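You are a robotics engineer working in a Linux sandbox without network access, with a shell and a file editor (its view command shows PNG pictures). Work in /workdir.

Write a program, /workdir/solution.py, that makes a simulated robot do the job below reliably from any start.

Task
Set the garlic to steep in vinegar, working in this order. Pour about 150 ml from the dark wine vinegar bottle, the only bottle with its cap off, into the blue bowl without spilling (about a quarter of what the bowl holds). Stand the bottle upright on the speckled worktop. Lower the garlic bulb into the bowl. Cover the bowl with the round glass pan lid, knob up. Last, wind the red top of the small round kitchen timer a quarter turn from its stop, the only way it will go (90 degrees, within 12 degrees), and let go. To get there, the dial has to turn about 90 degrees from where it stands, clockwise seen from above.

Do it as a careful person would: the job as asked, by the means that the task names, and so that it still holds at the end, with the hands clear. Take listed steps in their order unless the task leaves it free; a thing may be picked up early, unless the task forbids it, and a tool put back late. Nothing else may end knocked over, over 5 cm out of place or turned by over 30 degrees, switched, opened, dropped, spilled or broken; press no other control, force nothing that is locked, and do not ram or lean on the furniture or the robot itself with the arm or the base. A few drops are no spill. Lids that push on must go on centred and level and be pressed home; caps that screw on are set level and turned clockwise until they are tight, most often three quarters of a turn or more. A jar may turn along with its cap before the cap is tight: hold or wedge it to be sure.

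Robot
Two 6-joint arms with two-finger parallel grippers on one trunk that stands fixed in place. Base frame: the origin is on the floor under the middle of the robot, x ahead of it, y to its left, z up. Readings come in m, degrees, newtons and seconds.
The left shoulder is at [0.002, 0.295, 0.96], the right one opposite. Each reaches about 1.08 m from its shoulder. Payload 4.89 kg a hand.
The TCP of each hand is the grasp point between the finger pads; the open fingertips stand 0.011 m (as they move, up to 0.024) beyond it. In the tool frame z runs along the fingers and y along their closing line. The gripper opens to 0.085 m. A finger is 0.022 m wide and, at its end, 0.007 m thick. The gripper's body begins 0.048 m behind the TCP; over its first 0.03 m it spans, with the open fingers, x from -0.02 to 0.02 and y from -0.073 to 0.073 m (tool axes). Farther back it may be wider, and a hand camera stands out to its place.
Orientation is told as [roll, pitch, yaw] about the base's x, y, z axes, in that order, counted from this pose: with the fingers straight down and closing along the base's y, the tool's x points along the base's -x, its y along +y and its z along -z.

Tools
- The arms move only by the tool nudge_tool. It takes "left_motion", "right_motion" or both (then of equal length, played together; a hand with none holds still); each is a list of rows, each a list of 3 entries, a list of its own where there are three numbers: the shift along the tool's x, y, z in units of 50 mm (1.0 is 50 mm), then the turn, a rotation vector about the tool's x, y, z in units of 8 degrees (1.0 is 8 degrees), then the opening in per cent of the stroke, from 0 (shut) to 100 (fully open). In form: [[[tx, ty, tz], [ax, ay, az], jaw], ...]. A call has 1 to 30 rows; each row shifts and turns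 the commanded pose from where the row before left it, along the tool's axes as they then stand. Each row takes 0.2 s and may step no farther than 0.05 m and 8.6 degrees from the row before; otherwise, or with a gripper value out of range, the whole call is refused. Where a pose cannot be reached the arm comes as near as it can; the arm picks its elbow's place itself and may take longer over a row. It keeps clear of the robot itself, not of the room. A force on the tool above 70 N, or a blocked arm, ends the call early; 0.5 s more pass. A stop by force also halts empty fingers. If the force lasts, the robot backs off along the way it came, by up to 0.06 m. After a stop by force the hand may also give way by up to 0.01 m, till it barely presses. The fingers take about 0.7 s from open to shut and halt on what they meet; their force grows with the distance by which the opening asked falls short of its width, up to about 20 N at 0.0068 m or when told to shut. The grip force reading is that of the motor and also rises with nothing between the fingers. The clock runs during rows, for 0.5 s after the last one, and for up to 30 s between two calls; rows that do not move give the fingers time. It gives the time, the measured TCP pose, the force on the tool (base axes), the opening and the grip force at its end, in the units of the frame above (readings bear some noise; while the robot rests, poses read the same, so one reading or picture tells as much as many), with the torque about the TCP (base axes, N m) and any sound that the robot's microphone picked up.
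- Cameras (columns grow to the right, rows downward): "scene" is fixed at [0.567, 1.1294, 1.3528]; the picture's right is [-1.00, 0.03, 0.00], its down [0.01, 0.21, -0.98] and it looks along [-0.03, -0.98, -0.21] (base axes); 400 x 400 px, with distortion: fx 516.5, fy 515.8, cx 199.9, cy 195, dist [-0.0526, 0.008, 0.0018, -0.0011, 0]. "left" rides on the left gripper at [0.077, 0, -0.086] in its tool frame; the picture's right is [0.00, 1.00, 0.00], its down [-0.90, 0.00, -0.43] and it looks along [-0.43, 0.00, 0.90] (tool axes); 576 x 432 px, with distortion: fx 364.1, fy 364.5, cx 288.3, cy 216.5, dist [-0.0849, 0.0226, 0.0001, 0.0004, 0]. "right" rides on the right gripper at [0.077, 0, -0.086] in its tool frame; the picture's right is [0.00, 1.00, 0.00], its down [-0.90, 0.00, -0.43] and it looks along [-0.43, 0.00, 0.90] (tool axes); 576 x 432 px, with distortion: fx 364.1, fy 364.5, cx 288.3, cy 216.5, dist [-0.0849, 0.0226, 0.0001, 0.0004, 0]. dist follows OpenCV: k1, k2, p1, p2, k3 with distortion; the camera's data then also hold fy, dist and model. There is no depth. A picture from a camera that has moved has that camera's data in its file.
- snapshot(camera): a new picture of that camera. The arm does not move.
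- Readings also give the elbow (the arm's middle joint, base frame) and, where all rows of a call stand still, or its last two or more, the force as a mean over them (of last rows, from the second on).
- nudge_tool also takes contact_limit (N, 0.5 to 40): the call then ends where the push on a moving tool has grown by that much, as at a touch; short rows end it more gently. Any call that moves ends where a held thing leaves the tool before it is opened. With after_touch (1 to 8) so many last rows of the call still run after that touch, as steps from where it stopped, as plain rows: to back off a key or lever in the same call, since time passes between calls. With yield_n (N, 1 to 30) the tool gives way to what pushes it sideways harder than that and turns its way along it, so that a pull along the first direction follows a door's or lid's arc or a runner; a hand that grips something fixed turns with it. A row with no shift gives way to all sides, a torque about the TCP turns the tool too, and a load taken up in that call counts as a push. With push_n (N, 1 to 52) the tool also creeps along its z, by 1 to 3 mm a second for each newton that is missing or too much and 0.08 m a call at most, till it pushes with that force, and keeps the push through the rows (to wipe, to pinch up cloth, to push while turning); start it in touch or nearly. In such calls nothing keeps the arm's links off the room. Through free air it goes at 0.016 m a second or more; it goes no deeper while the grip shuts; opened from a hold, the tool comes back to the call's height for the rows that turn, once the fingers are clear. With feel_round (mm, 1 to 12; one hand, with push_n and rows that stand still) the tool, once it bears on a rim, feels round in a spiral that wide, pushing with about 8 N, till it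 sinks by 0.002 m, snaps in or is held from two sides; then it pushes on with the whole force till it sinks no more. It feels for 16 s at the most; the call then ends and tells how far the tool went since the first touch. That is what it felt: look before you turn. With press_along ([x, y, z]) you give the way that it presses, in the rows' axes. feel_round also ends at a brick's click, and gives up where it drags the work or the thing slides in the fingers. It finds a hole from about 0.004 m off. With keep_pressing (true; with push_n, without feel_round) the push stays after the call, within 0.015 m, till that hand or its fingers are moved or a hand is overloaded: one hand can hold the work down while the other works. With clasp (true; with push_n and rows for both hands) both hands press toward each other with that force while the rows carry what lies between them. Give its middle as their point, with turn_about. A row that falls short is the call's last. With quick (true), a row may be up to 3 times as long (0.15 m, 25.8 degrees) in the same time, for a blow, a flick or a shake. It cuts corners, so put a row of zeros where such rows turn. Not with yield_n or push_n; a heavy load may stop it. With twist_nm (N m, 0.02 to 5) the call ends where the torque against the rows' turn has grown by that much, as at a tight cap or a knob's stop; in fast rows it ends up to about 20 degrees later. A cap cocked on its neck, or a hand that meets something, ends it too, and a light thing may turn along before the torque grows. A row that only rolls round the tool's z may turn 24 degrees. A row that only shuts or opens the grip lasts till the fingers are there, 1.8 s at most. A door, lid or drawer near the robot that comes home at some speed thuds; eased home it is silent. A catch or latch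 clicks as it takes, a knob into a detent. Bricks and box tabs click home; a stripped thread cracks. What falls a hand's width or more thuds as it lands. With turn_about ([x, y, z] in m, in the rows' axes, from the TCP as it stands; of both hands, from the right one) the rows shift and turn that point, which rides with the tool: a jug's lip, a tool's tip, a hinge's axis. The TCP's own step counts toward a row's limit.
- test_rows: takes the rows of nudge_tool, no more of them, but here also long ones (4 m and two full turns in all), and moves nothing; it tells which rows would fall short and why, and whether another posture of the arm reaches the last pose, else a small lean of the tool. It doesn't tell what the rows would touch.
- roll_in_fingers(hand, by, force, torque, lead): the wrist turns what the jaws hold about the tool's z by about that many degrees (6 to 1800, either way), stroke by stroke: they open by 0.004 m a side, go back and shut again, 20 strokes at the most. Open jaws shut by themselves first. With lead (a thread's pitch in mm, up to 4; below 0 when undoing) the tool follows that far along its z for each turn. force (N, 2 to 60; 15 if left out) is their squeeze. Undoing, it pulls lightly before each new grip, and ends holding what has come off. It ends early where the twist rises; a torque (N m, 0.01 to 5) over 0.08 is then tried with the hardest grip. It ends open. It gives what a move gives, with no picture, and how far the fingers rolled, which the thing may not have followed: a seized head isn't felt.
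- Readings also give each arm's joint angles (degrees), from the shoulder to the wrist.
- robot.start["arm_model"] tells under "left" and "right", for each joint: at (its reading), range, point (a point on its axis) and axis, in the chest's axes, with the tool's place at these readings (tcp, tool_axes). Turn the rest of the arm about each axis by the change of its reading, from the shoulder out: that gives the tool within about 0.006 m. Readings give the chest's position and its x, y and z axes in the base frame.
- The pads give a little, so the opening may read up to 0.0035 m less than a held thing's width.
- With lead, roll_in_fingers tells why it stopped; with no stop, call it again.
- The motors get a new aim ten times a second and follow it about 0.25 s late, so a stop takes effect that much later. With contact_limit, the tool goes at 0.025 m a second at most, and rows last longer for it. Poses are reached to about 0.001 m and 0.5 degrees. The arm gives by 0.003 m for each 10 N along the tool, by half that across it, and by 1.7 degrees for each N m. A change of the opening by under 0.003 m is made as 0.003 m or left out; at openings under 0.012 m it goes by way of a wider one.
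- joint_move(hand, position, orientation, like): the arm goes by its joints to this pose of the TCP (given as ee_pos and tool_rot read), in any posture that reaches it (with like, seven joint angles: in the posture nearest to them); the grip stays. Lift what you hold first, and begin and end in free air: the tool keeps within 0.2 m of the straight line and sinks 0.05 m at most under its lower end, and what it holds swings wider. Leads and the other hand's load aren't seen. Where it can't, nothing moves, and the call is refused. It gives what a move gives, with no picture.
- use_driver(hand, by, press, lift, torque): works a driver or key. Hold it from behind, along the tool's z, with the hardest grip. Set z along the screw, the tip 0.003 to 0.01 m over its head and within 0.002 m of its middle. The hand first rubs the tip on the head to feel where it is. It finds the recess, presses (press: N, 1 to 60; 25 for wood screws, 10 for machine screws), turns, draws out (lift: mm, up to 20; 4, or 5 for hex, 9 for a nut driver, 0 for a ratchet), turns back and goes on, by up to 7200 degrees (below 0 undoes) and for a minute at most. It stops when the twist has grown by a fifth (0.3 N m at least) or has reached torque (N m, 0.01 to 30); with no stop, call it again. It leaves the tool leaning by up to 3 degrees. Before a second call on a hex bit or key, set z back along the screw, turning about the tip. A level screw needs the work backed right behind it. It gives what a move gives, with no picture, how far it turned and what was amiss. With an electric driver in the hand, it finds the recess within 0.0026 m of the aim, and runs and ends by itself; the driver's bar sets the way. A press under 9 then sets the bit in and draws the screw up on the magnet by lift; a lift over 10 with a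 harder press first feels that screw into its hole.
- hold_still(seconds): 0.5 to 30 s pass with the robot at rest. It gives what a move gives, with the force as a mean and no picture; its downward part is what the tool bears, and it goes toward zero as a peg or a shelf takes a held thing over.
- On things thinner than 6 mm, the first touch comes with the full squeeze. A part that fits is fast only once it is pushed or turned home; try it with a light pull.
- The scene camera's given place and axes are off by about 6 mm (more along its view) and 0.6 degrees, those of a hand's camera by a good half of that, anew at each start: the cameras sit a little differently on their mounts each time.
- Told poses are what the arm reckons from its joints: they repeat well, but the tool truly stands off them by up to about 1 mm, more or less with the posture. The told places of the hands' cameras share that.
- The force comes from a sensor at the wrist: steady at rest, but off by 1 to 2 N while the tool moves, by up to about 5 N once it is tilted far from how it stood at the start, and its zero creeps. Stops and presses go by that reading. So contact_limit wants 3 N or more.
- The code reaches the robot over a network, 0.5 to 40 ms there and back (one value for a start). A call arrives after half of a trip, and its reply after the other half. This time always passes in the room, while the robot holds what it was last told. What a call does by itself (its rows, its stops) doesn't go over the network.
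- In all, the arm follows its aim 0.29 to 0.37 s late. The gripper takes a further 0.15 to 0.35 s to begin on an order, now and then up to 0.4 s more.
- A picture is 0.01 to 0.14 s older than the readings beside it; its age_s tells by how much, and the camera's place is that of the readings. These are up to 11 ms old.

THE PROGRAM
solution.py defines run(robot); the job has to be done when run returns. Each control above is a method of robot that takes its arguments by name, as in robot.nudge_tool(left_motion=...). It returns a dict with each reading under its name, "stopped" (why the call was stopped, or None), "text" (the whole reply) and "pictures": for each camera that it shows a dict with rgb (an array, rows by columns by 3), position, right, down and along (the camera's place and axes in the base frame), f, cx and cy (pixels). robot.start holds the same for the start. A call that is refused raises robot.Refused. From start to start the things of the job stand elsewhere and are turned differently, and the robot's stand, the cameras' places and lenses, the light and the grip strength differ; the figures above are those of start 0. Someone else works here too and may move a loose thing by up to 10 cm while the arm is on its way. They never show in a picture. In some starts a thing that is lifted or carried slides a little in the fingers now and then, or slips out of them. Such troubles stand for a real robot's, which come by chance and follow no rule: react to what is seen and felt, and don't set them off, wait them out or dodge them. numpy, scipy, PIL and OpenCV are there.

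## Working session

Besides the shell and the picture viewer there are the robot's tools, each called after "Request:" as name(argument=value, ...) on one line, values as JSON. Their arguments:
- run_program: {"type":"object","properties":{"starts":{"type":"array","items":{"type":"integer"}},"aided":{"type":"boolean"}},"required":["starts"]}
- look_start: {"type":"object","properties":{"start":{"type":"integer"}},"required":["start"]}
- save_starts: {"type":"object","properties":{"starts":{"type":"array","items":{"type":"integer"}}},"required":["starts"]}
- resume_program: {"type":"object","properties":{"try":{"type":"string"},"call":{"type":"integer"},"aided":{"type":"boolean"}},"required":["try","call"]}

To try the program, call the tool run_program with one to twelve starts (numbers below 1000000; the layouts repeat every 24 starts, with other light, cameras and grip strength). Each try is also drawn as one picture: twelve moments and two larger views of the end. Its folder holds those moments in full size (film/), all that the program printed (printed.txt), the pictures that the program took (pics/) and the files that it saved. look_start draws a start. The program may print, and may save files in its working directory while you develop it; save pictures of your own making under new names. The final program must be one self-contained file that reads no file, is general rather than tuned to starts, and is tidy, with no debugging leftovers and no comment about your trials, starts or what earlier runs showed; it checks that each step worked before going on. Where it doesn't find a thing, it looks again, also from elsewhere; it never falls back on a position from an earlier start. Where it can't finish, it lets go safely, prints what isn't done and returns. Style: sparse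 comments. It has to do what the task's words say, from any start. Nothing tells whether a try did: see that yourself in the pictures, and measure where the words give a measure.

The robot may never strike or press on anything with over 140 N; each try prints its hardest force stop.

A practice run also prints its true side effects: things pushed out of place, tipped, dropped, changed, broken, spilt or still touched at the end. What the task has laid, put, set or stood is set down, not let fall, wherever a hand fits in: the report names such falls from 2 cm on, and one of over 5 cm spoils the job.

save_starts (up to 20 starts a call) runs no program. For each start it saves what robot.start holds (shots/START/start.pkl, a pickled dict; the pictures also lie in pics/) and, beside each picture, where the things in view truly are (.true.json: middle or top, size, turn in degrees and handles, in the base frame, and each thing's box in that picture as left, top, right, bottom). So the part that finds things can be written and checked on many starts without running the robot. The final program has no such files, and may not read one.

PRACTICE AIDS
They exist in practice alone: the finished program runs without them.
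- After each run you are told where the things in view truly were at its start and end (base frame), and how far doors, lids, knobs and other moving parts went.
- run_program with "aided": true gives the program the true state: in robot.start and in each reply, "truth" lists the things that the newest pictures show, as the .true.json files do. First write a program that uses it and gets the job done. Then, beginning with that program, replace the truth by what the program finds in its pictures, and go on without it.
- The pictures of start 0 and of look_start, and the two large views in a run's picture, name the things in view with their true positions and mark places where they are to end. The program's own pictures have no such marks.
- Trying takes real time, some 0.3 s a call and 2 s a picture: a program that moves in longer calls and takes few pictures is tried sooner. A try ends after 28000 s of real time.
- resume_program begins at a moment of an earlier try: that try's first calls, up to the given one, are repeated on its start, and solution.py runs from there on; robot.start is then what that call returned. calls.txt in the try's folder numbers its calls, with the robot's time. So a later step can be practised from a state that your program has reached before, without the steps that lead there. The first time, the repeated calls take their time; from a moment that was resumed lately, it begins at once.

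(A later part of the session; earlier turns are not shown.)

```bash
cd /workdir; cat dev/p0_head.py dev/p1_view.py dev/p2_find.py
```

```text
"""Pour vinegar into the bowl, add the garlic, cover the bowl and wind the timer."""
import collections
import functools
import itertools

import cv2
import numpy as np
from scipy import ndimage
from scipy.optimize import least_squares
from scipy.spatial.transform import Rotation, Slerp

UP = np.array([0., 0., 1.])

# The part of the room that is mapped: its corner and its size in 1 mm cells.
MAP_CORNER = np.array([.28, -.72])
MAP_CELLS = (800, 1000)


class Trouble(Exception):
    """The job cannot go on."""


class Setback(Trouble):
    """A step went wrong and may be tried again."""


# Geometry

def turn(vector):
    return Rotation.from_rotvec(vector).as_matrix()


def turn_between(a, b):
    """Rotation vector, in the axes of a, that takes a to b."""
    return Rotation.from_matrix(np.swapaxes(a, -1, -2) @ b).as_rotvec()


def aim(heading, dip, roll=180):
    """Tool axes that point to a compass heading and dip below level; at roll 0 the camera is on top."""
    angles = np.stack(np.broadcast_arrays(heading, 90 + np.asarray(dip), np.asarray(roll) + 180), -1)
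    return Rotation.from_euler('ZYZ', angles, degrees=True).as_matrix()


def bearing(degrees):
    angle = np.radians(degrees)
    return np.stack([np.cos(angle), np.sin(angle), np.zeros_like(angle)], -1)


def at(xy, z):
    xy = np.asarray(xy, float)[..., :2]
    return np.concatenate([xy, np.broadcast_to(z, xy.shape[:-1])[..., None]], -1)


def apart(a, b):
    """Level distance."""
    return np.linalg.norm((a - b)[..., :2], axis=-1)


def choices(*values):
    """All combinations of these values, one array for each."""
    return [grid.ravel() for grid in np.meshgrid(*values, indexing='ij')]


def patch(centre, reach, step):
    """Points of a level grid within reach of a centre."""
    line = np.arange(-(reach // step), reach // step + 1) * step
    grid = at(np.stack(choices(line, line), -1), 0.)
    return centre + grid[np.linalg.norm(grid, axis=1) <= reach]


def ring(feet, radius, height, count=48):
    return feet[..., None, :] + radius * bearing(np.arange(count) * 360 / count) + height * UP


def ramp(value, low, high):
    return np.clip((value - low) / (high - low), 0, 1)


def map_points(step=1):
    cells = np.mgrid[:MAP_CELLS[0]:step, :MAP_CELLS[1]:step]
    return np.moveaxis(cells, 0, -1) / 1000 + MAP_CORNER


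def blur(image, sigma):
    return cv2.GaussianBlur(image, (0, 0), sigma)


def disc(radius):
    return cv2.getStructuringElement(cv2.MORPH_ELLIPSE, (2 * radius + 1,) * 2)


# Pictures

class View:
    """A picture of a hand camera and where it was taken from."""

    def __init__(self, picture, hand, opening, mount):
        self.hand = hand
        self.rgb = picture['rgb']
        self.grey = np.log(self.rgb.mean(2, dtype=np.float32) + 12)
        colour = np.log(blur(self.rgb + np.float32(12), 1))
        self.colour = colour - np.median(colour[self.grey > np.median(self.grey)], axis=0)
        self.edge_images = {}
        self.lens = np.array([[picture['f'], 0, picture['cx']], [0, picture['fy'], picture['cy']], [0, 0, 1]])
        self.dist = np.array(picture['dist'], float)
        self.told = np.array(picture['position']), np.column_stack([picture[k] for k in ('right', 'down', 'along')])
        self.mount(mount)
        rows, columns = np.mgrid[:self.rgb.shape[0], :self.rgb.shape[1]]
        aside = abs(columns - picture['cx']) / picture['f'] - 4.2 * opening
        below = (rows - picture['cy']) / picture['fy'] + 1.6 * (.085 - opening)
        self.hidden = (aside > -.06) & (below > .12 + np.clip(aside - .12, 0, .17))

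    def mount(self, error):
        position, axes = self.told
        self.position, self.axes = position + axes @ error[:3], axes @ turn(error[3:])

    def project(self, points):
        x, y, depth = np.moveaxis((points - self.position) @ self.axes, -1, 0)
        ahead = depth > .7 * np.hypot(x, y)
        x, y = (np.where(ahead, v, 9) / np.where(ahead, depth, 1) for v in (x, y))
        k1, k2, p1, p2, k3 = self.dist
        r2 = np.minimum(x * x + y * y, 2)
        radial = 1 + r2 * (k1 + r2 * (k2 + r2 * k3))
        return (self.lens[0, 0] * (x * radial + 2 * p1 * x * y + p2 * (r2 + 2 * x * x)) + self.lens[0, 2],
                self.lens[1, 1] * (y * radial + 2 * p2 * x * y + p1 * (r2 + 2 * y * y)) + self.lens[1, 2])

    def pixels(self, image, u, v):
        """The image's values at these places; NaN outside it and on the fingers."""
        image = image.astype(np.float32)
        image[self.hidden] = np.nan
        block = (u.size // 1024 + 1, 1024)
        places = (np.resize(np.nan_to_num(a, nan=-9).astype(np.float32), block) for a in (u, v))
        values = cv2.remap(image, *places, cv2.INTER_LINEAR, borderValue=(np.nan,) * 4)
        return values.reshape(-1, *image.shape[2:])[:u.size].reshape(u.shape + image.shape[2:])

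    def sample(self, image, points):
        return self.pixels(image, *self.project(points))

    def edges(self, sigma):
        """Edge strength times the cosine and sine of twice the edge normal's angle."""
        image = blur(np.log(self.rgb + np.float32(15)), sigma)
        gx, gy = (sigma * cv2.Sobel(image, cv2.CV_32F, *axis) / 8 for axis in ((1, 0), (0, 1)))
        power = (gx * gx + gy * gy).mean(2)
        doubled = np.dstack([(gx * gx - gy * gy).mean(2), 2 * (gx * gy).mean(2)])
        return doubled / ((power + 1e-5) ** .5 * (power + .06 ** 2) ** .35 * .06 ** .3)[..., None]

    def follows(self, curves, sigma):
        """For each point of these curves, how well an edge of the picture runs along it."""
        u, v = self.project(curves)
        du, dv = np.gradient(u, axis=-1), np.gradient(v, axis=-1)
        if sigma not in self.edge_images:
            self.edge_images[sigma] = self.edges(sigma)
        edges = self.pixels(self.edge_images[sigma], u, v)
        return (edges[..., 0] * (dv * dv - du * du) - edges[..., 1] * 2 * du * dv) / (du * du + dv * dv + 1e-9)

    def speckle(self, top):
        """The fine pattern of the map's plane at this height, and where it is in the picture."""
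        flat = self.sample(self.grey, at(map_points(), top))
        fine = blur(flat, .9) - blur(flat, 2.5)
        return .1 * np.tanh(np.nan_to_num(fine) / .1), np.isfinite(fine)


def match_speckle(first, second, top):
    """Pairs of map points at which two speckle() patterns show the same spot."""
    (a, seen_a), (b, seen_b) = first, second
    half, reach = 13, 13
    shared = cv2.erode((seen_a & seen_b).astype(np.uint8), np.ones((2 * half + 1,) * 2))
    margin = half + reach
    pairs = []
    for i in range(margin, MAP_CELLS[0] - margin, 24):
        for j in range(margin, MAP_CELLS[1] - margin, 24):
            patch = a[i - half:i + half + 1, j - half:j + half + 1]
            if not shared[i, j] or patch.std() < .015:
                continue
            fit = cv2.matchTemplate(b[i - margin:i + margin + 1, j - margin:j + margin + 1], patch, cv2.TM_CCOEFF_NORMED)
            u, v = np.unravel_index(fit.argmax(), fit.shape)
            if fit[u, v] < .6 or min(u, v) == 0 or max(u, v) == 2 * reach or (fit > .7 * fit[u, v]).sum() > 22:
                continue
            shift = [k - reach + (lo - hi) / (2 * (lo + hi - 2 * fit[u, v]) - 1e-9)
                     for k, lo, hi in ((u, fit[u - 1, v], fit[u + 1, v]), (v, fit[u, v - 1], fit[u, v + 1]))]
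            pairs.append([(i, j), (i + shift[0], j + shift[1])])
    return at(np.reshape(pairs, (-1, 2, 2)) / 1000 + MAP_CORNER, top)


def worktop_height(first, second):
    heights = np.arange(.84, 1.05, .015)
    counts = np.array([len(match_speckle(first.speckle(z), second.speckle(z), z)) for z in heights])
    if counts.max() < 8:
        raise Trouble('the speckled worktop is not in sight')
    best = counts > .6 * counts.max()
    return np.average(heights[best], weights=counts[best])


def calibrate(views, top):
    """The worktop's height and each camera's error on its mount, from the speckle seen in all views."""
    spread = np.r_[.05, np.tile([.004] * 3 + [.005] * 3, 2), np.tile([.0004] * 3 + [.0012] * 3, len(views))]
    guess = np.r_[top, np.zeros(len(spread) - 1)]

    def apply(values):
        mounts = {'left': values[1:7], 'right': values[7:13]}
        for view, own in zip(views, values[13:].reshape(-1, 6)):
            view.mount(mounts[view.hand] + own)
        return values[0], mounts

    def landing(view, rays, height):
        rays = rays @ view.axes.T
        return view.position[:2] + rays[:, :2] * (height - view.position[2]) / rays[:, 2:]

    def misfit(values):
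        height = apply(values)[0]
        gaps = [(landing(a, rays_a, height) - landing(b, rays_b, height)).ravel() for a, rays_a, b, rays_b in links]
        return np.concatenate([np.arcsinh(gap / .0003) for gap in gaps] + [(values - guess) / spread])

    unknowns = guess
    for _ in range(2):
        patterns = [view.speckle(top) for view in views]
        links = []
        for i, a in enumerate(views):
            for j, b in enumerate(views[:i]):
                pairs = match_speckle(patterns[i], patterns[j], top)
                if len(pairs) >= 5:
                    links.append((a, (pairs[:, 0] - a.position) @ a.axes, b, (pairs[:, 1] - b.position) @ b.axes))
        unknowns = least_squares(misfit, unknowns, x_scale=spread, max_nfev=25).x
        top, mounts = apply(unknowns)
    return top, mounts


def bare_cells(views, top):
    """For each view, the map cells in which it shows the same speckle as a view from another place."""
    slopes = [np.gradient(view.speckle(top)[0]) for view in views]
    power = [blur(gx * gx + gy * gy, 2.5) + 2e-5 for gx, gy in slopes]
    bare = np.zeros((len(views), *MAP_CELLS), np.uint8)
    for i, j in itertools.combinations(range(len(views)), 2):
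        if np.linalg.norm(views[i].position - views[j].position) > .05:
            (ax, ay), (bx, by) = slopes[i], slopes[j]
            scale = np.sqrt(power[i] * power[j])
            xx, yy, xy = (blur(product, 2.5) / scale for product in (ax * bx, ay * by, ax * by + ay * bx))
            alike = (xx + yy > .6) & (xx + yy - np.hypot(xx - yy, xy) > .1)
            alike = cv2.morphologyEx(alike.astype(np.uint8), cv2.MORPH_OPEN, disc(2))
            _, labels, stats, _ = cv2.connectedComponentsWithStats(alike)
            bare[[i, j]] |= (stats[:, cv2.CC_STAT_AREA] > 300)[labels] & alike
    return bare


# The things of the job

def front_arc(feet, radius, height, eye):
    facing = np.degrees(np.arctan2(eye[1] - feet[:, 1:2], eye[0] - feet[:, :1]))
    return feet[:, None] + radius * bearing(facing + np.linspace(-75, 75, 18)) + height * UP


def spheroid(feet, radius, half_height, height, eye):
    """The outline of a spheroid as seen from eye."""
    scale = np.array([radius, radius, half_height])
    centres = feet + height * UP
    sight = ((eye - centres) / scale)[:, None]
    distance = np.linalg.norm(sight, axis=-1, keepdims=True)
    across = np.cross(sight, [.01, 1, 0])
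    across /= np.linalg.norm(across, axis=-1, keepdims=True)
    circle = bearing(np.arange(40) * 9)
    circle = circle[:, :1] * across + circle[:, 1:2] * np.cross(sight / distance, across)
    return centres[:, None] + scale * (circle * np.sqrt(1 - distance ** -2) + sight / distance ** 2)


def flanks(feet, heights, radii, eye):
    """The two sides of an upright round body as seen from eye."""
    sight = (eye - feet)[:, None]
    cosine = (radii + np.gradient(radii, heights) * (sight[..., 2] - heights)) / np.hypot(sight[..., 0], sight[..., 1])
    spread = np.arccos(np.where(abs(cosine) < .9, cosine, np.nan))
    facing = np.arctan2(sight[..., 1], sight[..., 0])
    return [feet[:, None] + radii[:, None] * bearing(np.degrees(facing + side * spread)) + heights[:, None] * UP
            for side in (-1, 1)]


class Thing:
    """A round thing: its radius by height, its looks, and the middle of its foot once it is found."""

    name = heights = radii = foot = None
    sure = .5
    doubt = 0.

    def outline(self, feet, eye):
        raise NotImplementedError

    def tint(self, view, feet):
        raise NotImplementedError

    def likeness(self, views, feet, sigma):
        """For each foot, how well edges follow the thing's outline and how well its colour fits."""
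        edge, tint, seen = np.zeros((3, len(feet)))
        for view in views:
            middles = feet + self.heights[-1] / 3 * UP
            u, v = view.project(middles)
            shown = np.flatnonzero((abs(u - view.lens[0, 2]) < 330) & (abs(v - view.lens[1, 2]) < 260))
            for part in np.array_split(shown, len(shown) // 2000 + 1) if len(shown) else ():
                zoom = np.clip(np.round(.7 / np.linalg.norm(middles[part] - view.position, axis=1).mean()) / 2, 1, 2)
                curves = self.outline(feet[part], view.position)
                agree = np.hstack([view.follows(curve, sigma * zoom) for curve in curves])
                share = np.isfinite(agree).mean(1)
                colours = self.tint(view, feet[part])
                edge[part] += np.nan_to_num(agree).mean(1)
                tint[part] += share * np.nansum(colours, 1) / (np.isfinite(colours).sum(1) + 1e-3)
                seen[part] += share
        return edge / (seen + .25 * len(views) ** .5), tint / (seen + 1e-3)

    def best_fit(self, views, feet):
        """The foot near one of these places that fits the views best, and how well."""
        edge, tint = self.likeness(views, feet, 2.)
        rough = edge * tint
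        fits = []
        for _ in range(3):
            foot = feet[rough.argmax()]
            rough[np.linalg.norm(feet - foot, axis=1) < .015] = -1
            for step, sigma in ((.0015, 1.2), (.0004, .8)):
                near = patch(foot, 3.5 * step, step)
                edge, tint = self.likeness(views, near, sigma)
                foot = near[edge.argmax()]
            fits.append((edge.max() * tint[edge.argmax()], foot))
        return max(fits, key=lambda fit: fit[0])

    def shell(self):
        """Points on its surface, from the middle of its foot."""
        heights = np.linspace(0, self.heights[-1], max(5, int(self.heights[-1] / .018)))
        radii = np.interp(heights, self.heights, self.radii)
        return np.vstack([ring(np.zeros(3), r, h, 6 + int(r * 220)) for r, h in zip(radii, heights)])

    def gap(self, points, foot=None):
        """The distance of points from the thing, below zero inside it."""
        offset = points - (self.foot if foot is None else foot)
        aside = np.hypot(offset[..., 0], offset[..., 1]) - np.interp(offset[..., 2], self.heights, self.radii) - self.doubt
        above = offset[..., 2] - self.heights[-1]
        return np.hypot(np.maximum(aside, 0), np.maximum(above, 0)) + np.minimum(np.maximum(aside, above), 0)


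class Bottle(Thing):
    name, sure = 'bottle', .45
    heights, radii = (0, .113, .15, .17, .22, .253), (.039, .039, .0275, .029, .013, .013)
    dark_to = .2

    def outline(self, feet, eye):
        heights = np.arange(.006, self.dark_to, .005)
        radii = np.interp(heights, (0, .03, .085, .118, .152, .172, .2), (.036, .039, .039, .0365, .0248, .0264, .017))
        arcs = ((.035, .005), (.035, .005), (.038, .032), (.038, .117), (.038, .117), (.027, .171))
        return flanks(feet, heights, radii, eye) + [front_arc(feet, r, h, eye) for r, h in arcs if h < self.dark_to]

    def tint(self, view, feet):
        unlabelled = np.hstack([front_arc(feet, r, h, view.position) for r, h in ((.032, .016), (.028, .124))])
        dark = np.nan_to_num(view.sample(ramp(view.colour.mean(2), -.4, -.9), unlabelled), nan=.2)
        return ramp(dark.mean(1, keepdims=True), 0, .35)


class Bowl(Thing):
    name = 'bowl'
    heights, radii = (0, .03, .068), (.045, .066, .075)
    inner_heights = (.008, .008, .0144, .0221, .0294, .034, .0408, .062)
    inner_radii = (.02, .032, .0391, .0473, .0541, .0578, .0626, .07)

    def outline(self, feet, eye):
        return [ring(feet, .0725, .070, 72)]

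    def tint(self, view, feet):
        blue = ramp(view.colour[..., 2] - view.colour[..., 0], .2, .5)
        wall = np.nan_to_num(view.sample(blue, ring(feet, .074, .062))).mean(1, keepdims=True)
        return .5 + .5 * ramp(wall, 0, .15)

    def contents(self, view, empty, empty_foot):
        """The millilitres in the bowl, from how far up its wall it is darker than in a view of it empty."""
        lengths = np.r_[0, np.cumsum(np.hypot(np.diff(self.inner_heights), np.diff(self.inner_radii)))]
        marks = np.arange(0, lengths[-1], .0002)
        heights, radii = (np.interp(marks, lengths, values) for values in (self.inner_heights, self.inner_radii))
        volumes = np.r_[0, np.cumsum(1e6 * np.pi * radii[1:] ** 2 * np.diff(heights))]
        away = np.degrees(np.arctan2(*(self.foot - view.position)[1::-1]))
        wall = self.foot + radii[:, None] * bearing(away + np.linspace(-100, 100, 41))[:, None] + heights[:, None] * UP
        change = view.sample(view.grey, wall) - empty.sample(empty.grey, wall - self.foot + empty_foot)
        change = np.nan_to_num(change - np.nanmedian(change[:, -50:]))
        wet = np.cumsum(np.clip(-change - .5, -.3, .3), axis=1).argmax(1)
        return volumes[int(np.median(wet))]


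class Lid(Thing):
    name = 'lid'
    heights, radii = (0, .012, .036, .04, .058), (.09, .09, .045, .022, .022)

    def outline(self, feet, eye):
        return [ring(feet, .079, .0105), ring(feet, .09, .009), spheroid(feet, .02, .006, .054, eye)]

    def tint(self, view, feet):
        return np.ones((len(feet), 1))


class Garlic(Thing):
    name, sure = 'garlic', .28
    heights, radii = (0, .02, .04, .056), (.02, .028, .02, .006)

    def outline(self, feet, eye):
        return [spheroid(feet, .0272, .022, .02, eye)]

    def tint(self, view, feet):
        red, green, blue = np.moveaxis(view.colour, -1, 0)
        pink = ramp(red + blue - 2 * green, -.04, .06) * ramp(green, -1.1, -.7) * ramp(red - green, .4, .25)
        return view.sample(pink, np.concatenate([ring(feet, radius, .022, 10) for radius in (.008, .017)], 1))


class Timer(Thing):
    name = 'timer'
    heights, radii = (0, .057), (.033, .032)

    def outline(self, feet, eye):
        return [spheroid(feet, .0302, .005, .052, eye)]

    def tint(self, view, feet):
        red = ramp(view.colour[..., 0] - view.colour[..., 1], .4, .8)
        return view.sample(red, np.concatenate([ring(feet, radius, .055, 10) for radius in (.01, .022)], 1))

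    def unrolled(self, view, image, heights):
        """The side that faces the camera, by whole degrees of bearing and height."""
        facing = bearing(np.arange(360.))
        sight = at(view.position - self.foot, 0.)
        side = view.sample(image, self.foot + .031 * facing[:, None] + np.multiply.outer(heights, UP))
        side[facing @ sight < .031 + .3 * (np.linalg.norm(sight) - .031)] = np.nan
        return side

    def slip(self, before, after):
        """By how many degrees the scale has stayed behind the hand between two views from its grip."""
        first, second = (self.unrolled(before, view.grey - blur(view.grey, 4), np.linspace(.036, .045, 10))
                         for view in (before, after))
        slips = np.arange(-10, 61)
        pairs = [np.array([np.roll(first, slip, 0), second]).reshape(2, -1) for slip in slips]
        pairs = [pair[:, np.isfinite(pair).all(0)] for pair in pairs]
        alike = np.array([np.corrcoef(pair)[0, 1] if pair.shape[1] > 300 else 0 for pair in pairs])
        return slips[alike.argmax()] if alike.max() > max(.6, alike[slips == 0] + .1) else 0
```

```bash
cd /workdir; cat dev/p3_room.py dev/p4_arm.py dev/p5_plan.py
```

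```text
# The room

ROOMY = .02


class Room:
    """The space over the worktop that the cameras have seen to be free."""

    CELL, LAYER, LAYERS = 3, .012, 32
    # Wall cupboards hang this far over the worktop and this far back from its edge.
    HEADROOM, CUPBOARD_SETBACK = .645, .24

    def __init__(self, views, top, things):
        self.top = top
        shown = bare_cells(views, top)
        self.bare = shown.sum(0) > 2
        rows, columns = np.nonzero(cv2.morphologyEx(self.bare.astype(np.uint8), cv2.MORPH_OPEN, disc(12)))
        front, left = int(np.percentile(rows, .3)), int(np.percentile(columns, 99.7))
        self.front = MAP_CORNER[0] + front / 1000
        seen = cv2.morphologyEx(shown.max(0), cv2.MORPH_OPEN, disc(3)).astype(bool)
        self.right_wall = MAP_CORNER[1] + np.percentile(np.nonzero(seen)[1], .3) / 1000
        self.worktop = np.zeros(MAP_CELLS, bool)
        self.worktop[front:, :left] = True
        solid = self.worktop & ~seen
        solid[:front + 12] = solid[:, left - 12:] = False
        cells = at(map_points(), top)
        for thing in things:
            covered = np.linalg.norm(cells - thing.foot, axis=-1) < max(thing.radii) + .005
            self.bare |= covered
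            solid &= ~covered
        self.bare &= self.worktop
        layers = []
        for height in np.arange(self.LAYERS) * self.LAYER:
            for view, mask in zip(views, shown):
                solid &= ~self.seen_through(view, mask, height)
            layer = cv2.morphologyEx(solid.astype(np.uint8), cv2.MORPH_OPEN, disc(4 + int(6 * ramp(height, .03, .1))))
            layers.append(cv2.dilate(cv2.morphologyEx(layer, cv2.MORPH_CLOSE, disc(5)), disc(3))[::self.CELL, ::self.CELL])
        solid = np.dstack(layers[:1] + layers[:-1]) > 0
        spacing = (self.CELL / 1000, self.CELL / 1000, self.LAYER)
        self.distance = (ndimage.distance_transform_edt(~solid, spacing)
                         - ndimage.distance_transform_edt(solid, spacing)).astype(np.float32)

    def seen_through(self, view, mask, height):
        """The cells at this height behind which the view shows bare worktop."""
        eye = view.position[2] - self.top
        if height > eye - .03:
            return np.zeros(MAP_CELLS, bool)
        scale = eye / (eye - height)
        row, column = (view.position[:2] - MAP_CORNER) * 1000 * (1 - scale)
        spread = np.array([[scale, 0, column], [0, scale, row]])
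        return cv2.warpAffine(mask, spread, MAP_CELLS[::-1], flags=cv2.INTER_NEAREST | cv2.WARP_INVERSE_MAP) > 0

    def bare_places(self, radius):
        """Places where a round foot stands wholly on bare worktop."""
        foot = disc(int(radius * 1000) + 6).astype(np.float32)
        bare = cv2.filter2D(self.bare.astype(np.float32), -1, foot / foot.sum()) > .85
        within = cv2.erode(self.worktop.astype(np.uint8), foot.astype(np.uint8)) > 0
        within &= np.roll(within, 30, 0)
        return at(map_points(12)[(bare & within)[::12, ::12]], self.top)

    def gap(self, points):
        """The distance of points from all but the things of the job."""
        index = (points - at(MAP_CORNER, self.top)) / (self.CELL / 1000, self.CELL / 1000, self.LAYER)
        gap = ndimage.map_coordinates(self.distance, np.moveaxis(index, -1, 0), order=1, mode='nearest')
        height = points[..., 2] - self.top
        cupboards = np.maximum(self.HEADROOM - height, self.front + self.CUPBOARD_SETBACK - points[..., 0])
        clutter = np.maximum(gap, height - self.LAYER * self.LAYERS)
        return np.minimum.reduce([clutter, height + ROOMY, cupboards, points[..., 1] - self.right_wall])


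# The arms

UPRIGHT_WRIST = np.array([0., 0, 90, 90, 90, 0])
FLIPPED_WRIST = np.array([0., 0, 90, -20, -70, 0])
STROKE = .085
TOOL_DOWN = np.diag([-1., 1., -1.])
CAMERA_PLACE, CAMERA_SIGHT = np.array([.077, 0, -.086]), np.array([-.43, 0, .9])

Held = collections.namedtuple('Held', 'thing foot axes width')


def hand_shape(opening):
    """Spheres (x, y, z, radius) in tool axes that cover the hand."""
    half = opening / 2
    tip = np.interp(opening, (.04, .052, .066, .085), (.023, .021, .018, .011))
    finger = [(tip, .008), (0, .008), (-.018, .008), (-.032, .02), (-.047, .031), (-.065, .028), (-.09, .067 - half)]
    spheres = [(x, side * (half + out), z, 0) for z, out in finger for x in (-.012, 0, .012) for side in (-1, 1)]
    spheres += [(0, 0, z, .04) for z in np.arange(-.105, -.29, -.025)]
    spheres += [(0, 0, -.07, .025), (.08, 0, -.095, .024), (.05, 0, -.1, .02), (-.04, 0, -.097, .024)]
    return np.array(spheres)


class Arm:
    def __init__(self, robot, readings, side):
        self.robot, self.readings, self.side = robot, readings, side
        model = robot.start['arm_model'][side]
        self.moving = np.ptp(model['range'], axis=1) > 0
        self.zero, self.range, self.points, self.spins = (
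            np.array(model[key], float)[self.moving] for key in ('at', 'range', 'point', 'axis'))
        self.spins /= np.linalg.norm(self.spins, axis=1, keepdims=True)
        self.points += robot.start['chest position']
        self.tool = np.add(model['tcp'], robot.start['chest position']), np.transpose(model['tool_axes'])
        self.mount = np.zeros(6)
        self.jaw = STROKE
        self.held = None

    def reading(self, name):
        return np.array(self.readings[f'{self.side}_{name}'], float)

    @property
    def position(self):
        return self.reading('ee_pos')

    @property
    def axes(self):
        return Rotation.from_euler('xyz', self.reading('tool_rot'), degrees=True).as_matrix() @ TOOL_DOWN

    @property
    def joints(self):
        return self.reading('joint angles')[self.moving]

    def forward(self, joints):
        """The tool's positions and axes, and the joints' points and axes, for rows of joint angles."""
        rotation, shift = np.tile(np.eye(3), (len(joints), 1, 1)), np.zeros((len(joints), 3))
        points, spins = [], []
        for angles, point, spin in zip(np.radians(joints - self.zero).T, self.points, self.spins):
            points.append(rotation @ point + shift)
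            spins.append(rotation @ spin)
            rotation = rotation @ turn(angles[:, None] * spin)
            shift = points[-1] - rotation @ point
        return rotation @ self.tool[0] + shift, rotation @ self.tool[1], np.stack(points, 1), np.stack(spins, 1)

    def solve(self, positions, axes, like):
        """Joint angles for rows of poses in a posture like this one, and which of them the arm can take."""
        joints = np.array(np.broadcast_to(like, (len(positions), 6)))
        for _ in range(40):
            tool, tool_axes, points, spins = self.forward(joints)
            error = np.hstack([positions - tool, .3 * np.cross(tool_axes[..., 2], axes[..., 2])])
            motion = np.concatenate([np.cross(spins, tool[:, None] - points),
                                     .3 * np.cross(tool_axes[:, None, :, 2], np.cross(spins, tool_axes[:, None, :, 2]))], 2)
            motion = motion[:, :5]
            step = np.linalg.solve(motion @ motion.swapaxes(1, 2) + 1e-4 * np.eye(5), motion @ error[..., None])[..., 0]
            joints[:, :5] += np.degrees(step / np.maximum(1, abs(step).max(1, keepdims=True) / .25))
            if abs(error).max() < 1e-4:
                break
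        roll = np.degrees((tool_axes @ turn_between(tool_axes, axes)[..., None])[..., 0] * spins[:, 5]).sum(1)
        joints[:, 5] = (joints[:, 5] + roll + 180) % 360 - 180
        bend = joints[:, 4] * np.sign(np.asarray(like)[..., 4])
        within = ((joints > self.range[:, 0] + 8) & (joints < self.range[:, 1] - 8)).all(1)
        return joints, within & (abs(error).max(1) < 1e-3) & (bend > 22) & (bend < 142) & (joints[:, 2] > 18)

    def shape(self, opening=None):
        """Spheres in tool axes that cover the hand and what it holds."""
        if not self.held:
            return hand_shape(opening or self.jaw)
        return holding_shape(self.held)

    def spheres(self, joints, shape):
        """Centres and radii of the spheres that cover a shape at the tool, the wrist and the forearm."""
        tool, axes, points, _ = self.forward(joints)
        elbow, forearm, wrist = points[:, 2], points[:, 3], points[:, 4]
        links = np.stack([wrist, forearm, forearm + (forearm - wrist) / 4, forearm + (elbow - forearm) / 4], 1)
        return np.hstack([tool[:, None] + shape[:, :3] @ axes.swapaxes(1, 2), links]), np.r_[shape[:, 3], [.05] * 4]

    def look(self):
        return View(self.robot.snapshot(camera=self.side)['pictures'][self.side], self.side, self.reading('opening'), self.mount)

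    def call(self, tool, **arguments):
        self.readings.update(getattr(self.robot, tool)(**arguments))
        if self.held and self.reading('opening') < self.held.width - .012:
            name, self.held = self.held.thing.name, None
            raise Setback(f'the {name} slipped out')
        if self.held:
            self.held.thing.foot = self.position + self.axes @ self.held.foot
        return self.readings['stopped']

    def rows(self, positions, axes, **options):
        """Go through these poses, one to a row; tells why the arm stopped early, if it did."""
        before = np.vstack([self.position, positions[:-1]]), np.concatenate([[self.axes], axes[:-1]])
        shifts = np.einsum('nij,ni->nj', before[1], positions - before[0]) / .05
        turns = np.degrees(turn_between(before[1], axes)) / 8
        rows = [[shift.tolist(), spin.tolist(), 100 * self.jaw / STROKE] for shift, spin in zip(shifts, turns)]
        return self.call('nudge_tool', **{f'{self.side}_motion': rows}, **options)

    def follow(self, positions, axes, stride=.036, swing=7., **options):
        """Go along a path with a gentle start and end; tells whether a touch that was asked for ended it."""
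        positions, axes = np.vstack([self.position, positions]), np.concatenate([[self.axes], axes])
        effort = np.maximum(np.linalg.norm(np.diff(positions, axis=0), axis=1) / stride,
                            np.degrees(np.linalg.norm(turn_between(axes[:-1], axes[1:]), axis=1)) / swing)
        effort = np.r_[0, np.cumsum(effort + 1e-6)]
        turning = Slerp(effort, Rotation.from_matrix(axes))
        ends = np.linspace(0, effort[-1], int(effort[-1] // 25) + 2)
        for first, last in zip(ends, ends[1:]):
            count = int(last - first) + (3 if last - first > 2 else 2)
            speed = np.minimum(1, np.minimum(np.arange(1, count + 1), np.arange(count, 0, -1)) / 3)
            marks = np.minimum(first + (last - first) * np.r_[np.cumsum(speed) / speed.sum(), 1], last)
            along = np.column_stack([np.interp(marks, effort, values) for values in positions.T])
            stopped = self.rows(along, turning(marks).as_matrix(), **options)
            if stopped and options.get('contact_limit'):
                return True
            if stopped or np.linalg.norm(self.position - along[-1]) > .012:
                raise Setback(f'the {self.side} arm was held up: {stopped or "out of reach"}')
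        return False

    def go(self, position, axes=None, **options):
        return self.follow(np.array([position], float), [self.axes if axes is None else axes], **options)

    def grip(self, opening):
        self.jaw = opening
        self.rows(self.position[None], self.axes[None])

    def change_posture(self, position, axes, like):
        joints = np.zeros(len(self.moving))
        joints[self.moving] = self.solve(np.array([position]), axes[None], like)[0][0]
        angles = Rotation.from_matrix(axes @ TOOL_DOWN).as_euler('xyz', degrees=True)
        self.call('joint_move', hand=self.side, position=list(position), orientation=angles.tolist(), like=joints.tolist())
        self.call('hold_still', seconds=.5)


def holding_shape(held):
    shell = held.foot + held.thing.shell() @ held.axes.T
    return np.vstack([hand_shape(held.width), np.pad(shell, ((0, 0), (0, 1)))])


# Planning

Reaches = collections.namedtuple('Reaches', 'positions axes ways joints gaps')
Reach = collections.namedtuple('Reach', 'position axes way joints gap')
GARLIC_OPENING, LID_OPENING, TIMER_OPENING = .066, .062, .076
PAD_DEPTH = .012
GRIP_DIP, GRIP_HEIGHT = 20, .096


def shortfall(gap):
    return (np.maximum(ROOMY - gap, 0) / ROOMY) ** 2


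def best_reach(reaches, dislike=0.):
    best = np.argmin(shortfall(reaches.gaps) + dislike)
    if reaches.gaps[best] < -ROOMY:
        raise Setback('there is no room for the hand')
    return Reach(*(values[best] for values in reaches))


class Planner:
    """Chooses poses and paths that keep clear of the room, the things and the other arm."""

    def __init__(self, room, things, arms):
        self.room, self.things, self.arms = room, things, arms
        self.failed = []

    def gaps(self, arm, joints, shape, ignore=()):
        """The least clearance at each set of joint angles."""
        centres, radii = arm.spheres(joints.reshape(-1, 6), shape)
        gap = self.room.gap(centres)
        for thing in self.things:
            if thing not in ignore and not (arm.held and arm.held.thing is thing):
                gap = np.minimum(gap, thing.gap(centres))
        gap = (gap - radii).min(1)
        other, = (each for each in self.arms if each is not arm)
        (others,), other_radii = other.spheres(other.joints[None], np.array([[0, 0, -.06, .08], [0, 0, -.2, .05]]))
        for centre, radius in zip(others, other_radii):
            gap = np.minimum(gap, (np.linalg.norm(centres - centre, axis=-1) - radii).min(1) - radius)
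        return gap.reshape(joints.shape[:-1])

    def sweeps(self, arm, positions, axes, shape, like, ignore=()):
        """Joint angles along short paths (path, pose, ...) and each path's least clearance."""
        joints, able = arm.solve(positions.reshape(-1, 3), axes.reshape(-1, 3, 3), like)
        joints = joints.reshape(len(positions), -1, 6)
        able = able.reshape(len(positions), -1).all(1) & (abs(np.diff(joints, axis=1)) < 60).all((1, 2))
        gaps = np.full(len(positions), -1.)
        if able.any():
            gaps[able] = self.gaps(arm, joints[able], shape, ignore).min(1)
        return joints, gaps

    def reaches(self, arm, positions, axes, ways, shape, like, ignore=()):
        """Straight moves that end at these poses; a way leads from the pose back to where its move begins."""
        ways = np.broadcast_to(ways, positions.shape)
        line = positions[:, None] + ways[:, None] * np.array([1, .7, .45, .25, .1, 0])[:, None]
        joints, gaps = self.sweeps(arm, line, np.repeat(axes[:, None], 6, 1), shape, like, ignore)
        for reach in self.failed:
            alike = np.linalg.norm(turn_between(axes, reach.axes), axis=1) < .3
            gaps -= .015 * (alike & (np.linalg.norm(positions - reach.position, axis=1) < .02))
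        return Reaches(positions, axes, ways, joints, gaps)

    def route(self, arm, goal):
        """Poses that lead to these joint angles by a short way with room to spare."""
        start = arm.solve(arm.position[None], arm.axes[None], arm.joints)[0][0]
        stages = start + np.outer([0, 0, .5, 1, 1], goal - start)
        places, axes = arm.forward(stages)[:2]
        detours = np.vstack([np.zeros(3), ring(np.zeros(3), .05, 0, 8), ring(np.zeros(3), .11, 0, 8)])
        heights, detour = choices(self.room.top + np.array([0, .15, .2, .25, .29, .33]), range(len(detours)))
        corners = np.tile(places, (len(heights), 1, 1))
        corners[:, 2, :2] = (places[0, :2] + places[4, :2]) / 2 + detours[detour, :2]
        corners[:, 1:4, 2] = np.maximum(corners[:, 1:4, 2], heights[:, None])
        joints, able = arm.solve(corners.reshape(-1, 3), np.tile(axes, (len(heights), 1, 1)),
                                 np.tile(stages, (len(heights), 1)))
        joints, able = joints.reshape(-1, 5, 6), able.reshape(-1, 5)[:, 1:4].all(1)
        joints = np.concatenate([[start + np.outer(np.linspace(0, 1, 5), goal - start)],
                                 joints[able & (abs(joints - stages) < 90).all((1, 2))]])
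        marks = np.r_[np.linspace(0, 1, 5)[:-1], np.linspace(1, 3, 27)[:-1], np.linspace(3, 4, 5)]
        weights = np.array([np.interp(marks, range(5), unit) for unit in np.eye(5)]).T
        paths = weights @ joints
        tool = arm.forward(paths.reshape(-1, 6))[0].reshape(len(paths), -1, 3)
        steps = np.linalg.norm(np.diff(tool, axis=1), axis=2)
        gaps = self.gaps(arm, paths, arm.shape())
        travel = steps + abs(np.diff(paths[..., 5], axis=1)) / 600
        cost = (travel * 25 * shortfall(gaps[:, 1:] - .008) + steps).sum(1)
        best = cost.argmin()
        DBG('route', arm.side, len(paths), 'gap', gaps[best].min().round(4), 'ends', gaps[best][[0, -1]].round(4), 'len', steps[best].sum().round(2), 'zmax', tool[best, :, 2].max().round(3))
        if gaps[best].min() < min(gaps[best, 0], gaps[best, -1], 0) - .02:
            raise Setback(f'there is no free way for the {arm.side} hand')
        return arm.forward(paths[best, 1:])[:2]

    def vantage(self, arm, thing, views):
        """Joint angles from which the camera has a new view of a thing; the hand keeps its tilt."""
        target = thing.foot + .4 * thing.heights[-1] * UP
        yaw, distance, side = choices(np.radians(np.arange(-60, 61, 15)), (.27, .32, .37, .42), (-.06, 0, .06))
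        axes = turn(np.outer(yaw, UP)) @ arm.axes
        eyes = target - distance[:, None] * (axes @ CAMERA_SIGHT) + side[:, None] * axes[..., 1] - .03 * axes[..., 0]
        positions = eyes - axes @ CAMERA_PLACE
        joints, gaps = self.sweeps(arm, positions[:, None], axes[:, None], arm.shape(), arm.joints)
        sight = eyes[:, None] + (target + .01 * UP - eyes)[:, None] * np.linspace(0, 1, 20)[:, None]
        cost = 4 * shortfall(gaps - .01) + 3 * (self.room.gap(sight) < 0).mean(1) + distance + .1 * abs(yaw)
        cost += abs(joints[:, 0, 5] - arm.joints[5]) > 120
        for view in views:
            cost += ramp(np.linalg.norm(eyes - view.position, axis=1), .14, 0)
        if gaps[cost.argmin()] < 0:
            raise Setback('there is no place to look from')
        return joints[cost.argmin(), 0]

    def bottle_grips(self, arm, bottle):
        heading = np.arange(-70., 11, 5)
        axes = aim(heading, GRIP_DIP, 0)
        positions = bottle.foot + GRIP_HEIGHT * UP - .002 * bearing(heading)
        reaches = self.reaches(arm, positions, axes, -.11 * axes[..., 2], hand_shape(STROKE), FLIPPED_WRIST, [bottle])
        return best_reach(reaches, abs(heading + 25) / 400)

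    def pour_poses(self, arm, bowl, heading, lift, aside, tilts):
        """Tool poses that tip the held bottle to the right of the heading, with its lip over the bowl."""
        tilts = np.asarray(tilts, float)
        ahead, spout = bearing(heading), bearing(heading - 90)
        upright = arm.held.axes.T
        upright = turn(UP * (np.radians(heading) - np.arctan2(upright[1, 2], upright[0, 2]))) @ upright
        tipping = turn(np.outer(np.radians(tilts), ahead))
        axes = tipping @ upright
        lips = axes @ arm.held.foot + tipping @ (arm.held.thing.heights[-1] * UP + .012 * spout)
        shape = arm.shape()
        lowest = (axes[:, 2] @ shape[:, :3].T - shape[:, 3]).min(1)
        early = ramp(tilts, 50, 0)
        positions = bowl.foot + aside * ahead - np.outer(.015 + .12 * early, spout) - lips
        return at(positions, bowl.foot[2] + bowl.heights[-1] + lift + .02 * early - lowest), axes

    def pour(self, arm, bowl):
        """The poses by tilt of the best way to pour, and the joint angles at which it begins."""
        heading, lift, aside = choices(np.arange(-55., -4, 5), (-.02, -.01, 0, .01, .025, .04, .06), (0, -.012))
        tilts = np.arange(0, 101, 10)
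        poses = [self.pour_poses(arm, bowl, *option, tilts) for option in zip(heading, lift, aside)]
        joints, gaps = self.sweeps(arm, *map(np.array, zip(*poses)), arm.shape(), FLIPPED_WRIST)
        best = np.argmin(shortfall(gaps) + 8 * lift + 8 * abs(aside) + abs(heading + 25) / 400)
        DBG('pour plan', heading[best], lift[best], aside[best], 'gap', gaps[best].round(4), joints[best, [0, 8]].round(0))
        if gaps[best] < -ROOMY:
            raise Setback('there is no room to pour')
        return functools.partial(self.pour_poses, arm, bowl, heading[best], lift[best], aside[best]), joints[best, 0]

    def watch(self, arm, bowl):
        """Joint angles from which the camera looks into the bowl while the other hand pours."""
        back, right = choices((.09, .11, .13), (.07, .05))
        positions = bowl.foot + np.column_stack([-back, -right, np.full(len(back), .295)])
        axes = np.tile(aim(15, 90), (len(back), 1, 1))
        joints, gaps = self.sweeps(arm, positions[:, None], axes[:, None], arm.shape(), UPRIGHT_WRIST)
        return joints[np.argmin(shortfall(gaps) + back - right), 0]

    def garlic_reaches(self, arm, foot, dips, distance, ignore):
        heading, dip, roll = choices(np.arange(-90, 61, 10), dips, np.arange(0, 360, 10))
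        axes = aim(heading, dip, roll)
        level = abs(axes[:, 2, 1]) < .2
        axes = axes[level]
        positions = foot + .022 * UP - .009 * axes[..., 2]
        reaches = self.reaches(arm, positions, axes, -distance * axes[..., 2], hand_shape(GARLIC_OPENING), UPRIGHT_WRIST, ignore)
        return reaches, abs(dip[level] - 75) / 300 + abs(reaches.joints[:, 0, 5]) / 2000 + abs(axes[:, 2, 1]) / 2

    def garlic_grips(self, arm, garlic, ignore=()):
        return self.garlic_reaches(arm, garlic.foot, (45, 52, 60, 68, 76, 84), .12, [garlic, *ignore])

    def garlic_drops(self, arm, garlic, bowl, ignore=()):
        return self.garlic_reaches(arm, bowl.foot + .008 * UP, (70, 77, 84), .125, [garlic, bowl, *ignore])

    def lid_reaches(self, arm, lid, foot, dip, lift, ignore):
        axes = aim(np.arange(-120., 91, 10), dip)
        held = Held(lid, -axes[0].T @ (.052 * UP - .008 * axes[0, :, 2]), axes[0].T, LID_OPENING)
        ways = lift * UP if lift else -.11 * axes[..., 2]
        shape = holding_shape(held) if lift else hand_shape(LID_OPENING)
        reaches = self.reaches(arm, foot - axes @ held.foot, axes, ways, shape, UPRIGHT_WRIST, [lid, *ignore])
        return reaches, abs(reaches.joints[:, 0, 5]) / 2000

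    def lid_dip(self, arm, lid, bowl, ignore=()):
        """The steepest hand that can both take the lid and put it on the bowl."""
        def cost(dip):
            take = self.lid_reaches(arm, lid, lid.foot, dip, 0, [bowl, *ignore])[0]
            put = self.lid_reaches(arm, lid, bowl.foot + bowl.heights[-1] * UP, dip, .04, [bowl, *ignore])[0]
            return shortfall(take.gaps.max()) + shortfall(put.gaps.max()) - dip / 200
        return min((80, 72, 64), key=cost)

    def carries(self, arm, foot, like, ignore=(), leeway=0.):
        """Moves that lower the held thing, level, onto a place; the hand may point any way."""
        shifts = patch(np.zeros(3), leeway + 1e-6, .002)
        yaw, shift = choices(np.radians(np.arange(-180, 180, 10)), range(len(shifts)))
        axes = turn(np.outer(yaw, UP)) @ arm.held.axes.T
        reaches = self.reaches(arm, foot + shifts[shift] - axes @ arm.held.foot, axes, .04 * UP, arm.shape(), like, ignore)
        return reaches, abs(reaches.joints[:, 0] - arm.joints).max(1) / 1000 + 70 * np.linalg.norm(shifts[shift], axis=1)

    def bottle_stand(self, arm, bottle, bowl, garlic, lid, home):
        """Where to stand the bottle: on bare worktop and out of the way of the later steps."""
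        places = self.room.bare_places(max(bottle.radii))
        shell = places[:, None] + bottle.shell()
        gap = self.room.gap(shell)
        for thing in self.things:
            if thing is not bottle:
                gap = np.minimum(gap, thing.gap(shell))
        usable = (gap.min(1) > .003) & (apart(places, home) < .35)
        places, cost = places[usable], shortfall(gap.min(1)[usable]) + .3 * apart(places[usable], home)
        rim = bowl.foot + bowl.heights[-1] * UP
        dip = self.lid_dip(arm, lid, bowl, [bottle])
        later = [(*self.garlic_grips(arm, garlic), GARLIC_OPENING), (*self.garlic_drops(arm, garlic, bowl), GARLIC_OPENING),
                 (*self.lid_reaches(arm, lid, lid.foot, dip, 0, []), LID_OPENING),
                 (*self.lid_reaches(arm, lid, rim, dip, .04, [bowl]), LID_OPENING)]
        for reaches, dislike, opening in later:
            good = np.argsort(shortfall(reaches.gaps) + dislike)[:120]
            centres, radii = arm.spheres(reaches.joints[good].reshape(-1, 6), hand_shape(opening))
            for index, place in enumerate(places):
                gaps = (bottle.gap(centres, place) - radii).reshape(len(good), -1).min(1)
                cost[index] += 2 * (shortfall(np.minimum(gaps, reaches.gaps[good])) + .3 * shortfall(gaps) + dislike[good]).min()
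        passing = apart(places[:, None], np.linspace(lid.foot, rim, 12)) - max(lid.radii) - max(bottle.radii)
        cost += shortfall(passing[:, 0]) + shortfall(passing[:, -1]) + .3 * ramp(passing.min(1), ROOMY, 0)
        options = []
        for index in np.argsort(cost)[:25]:
            reaches, dislike = self.carries(arm, places[index], FLIPPED_WRIST)
            leaving = self.reaches(arm, reaches.positions, reaches.axes, -.11 * reaches.axes[..., 2], hand_shape(STROKE), FLIPPED_WRIST)
            reaches = reaches._replace(gaps=np.minimum(reaches.gaps, leaving.gaps))
            options.append((cost[index] + (shortfall(reaches.gaps) + dislike).min(), index, reaches, dislike))
        if not options:
            raise Setback('there is no bare place for the bottle')
        DBG('stand', len(places), places[min(options)[1]], 'cost', round(min(options)[0], 2), 'best before reach', cost.min().round(2))
        return best_reach(*min(options)[2:])

    def timer_grips(self, arm, timer, angle):
        """A grip on the dial from which the hand can turn it by this angle; the hand leans where space is short."""
        heading, dip = choices(np.arange(-60., 151, 10), (90, 80, 70, 60))
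        turning = np.stack([aim(heading - angle * part, dip) for part in np.linspace(0, 1, 7)], 1)
        positions = timer.foot + (.049 + .003 * np.cos(np.radians(dip)))[:, None, None] * UP - PAD_DEPTH * turning[..., 2]
        shape = hand_shape(TIMER_OPENING)
        reaches = self.reaches(arm, positions[:, 0], turning[:, 0], -.08 * turning[:, 0, :, 2], shape, UPRIGHT_WRIST, [timer])
        gaps = self.sweeps(arm, positions, turning, shape, UPRIGHT_WRIST, [timer])[1]
        DBG('timer gaps', np.minimum(reaches.gaps, gaps).reshape(-1, 4).max(0))
        return reaches._replace(gaps=np.minimum(reaches.gaps, gaps)), abs(heading - angle / 2) / 300 + (90 - dip) / 100
```

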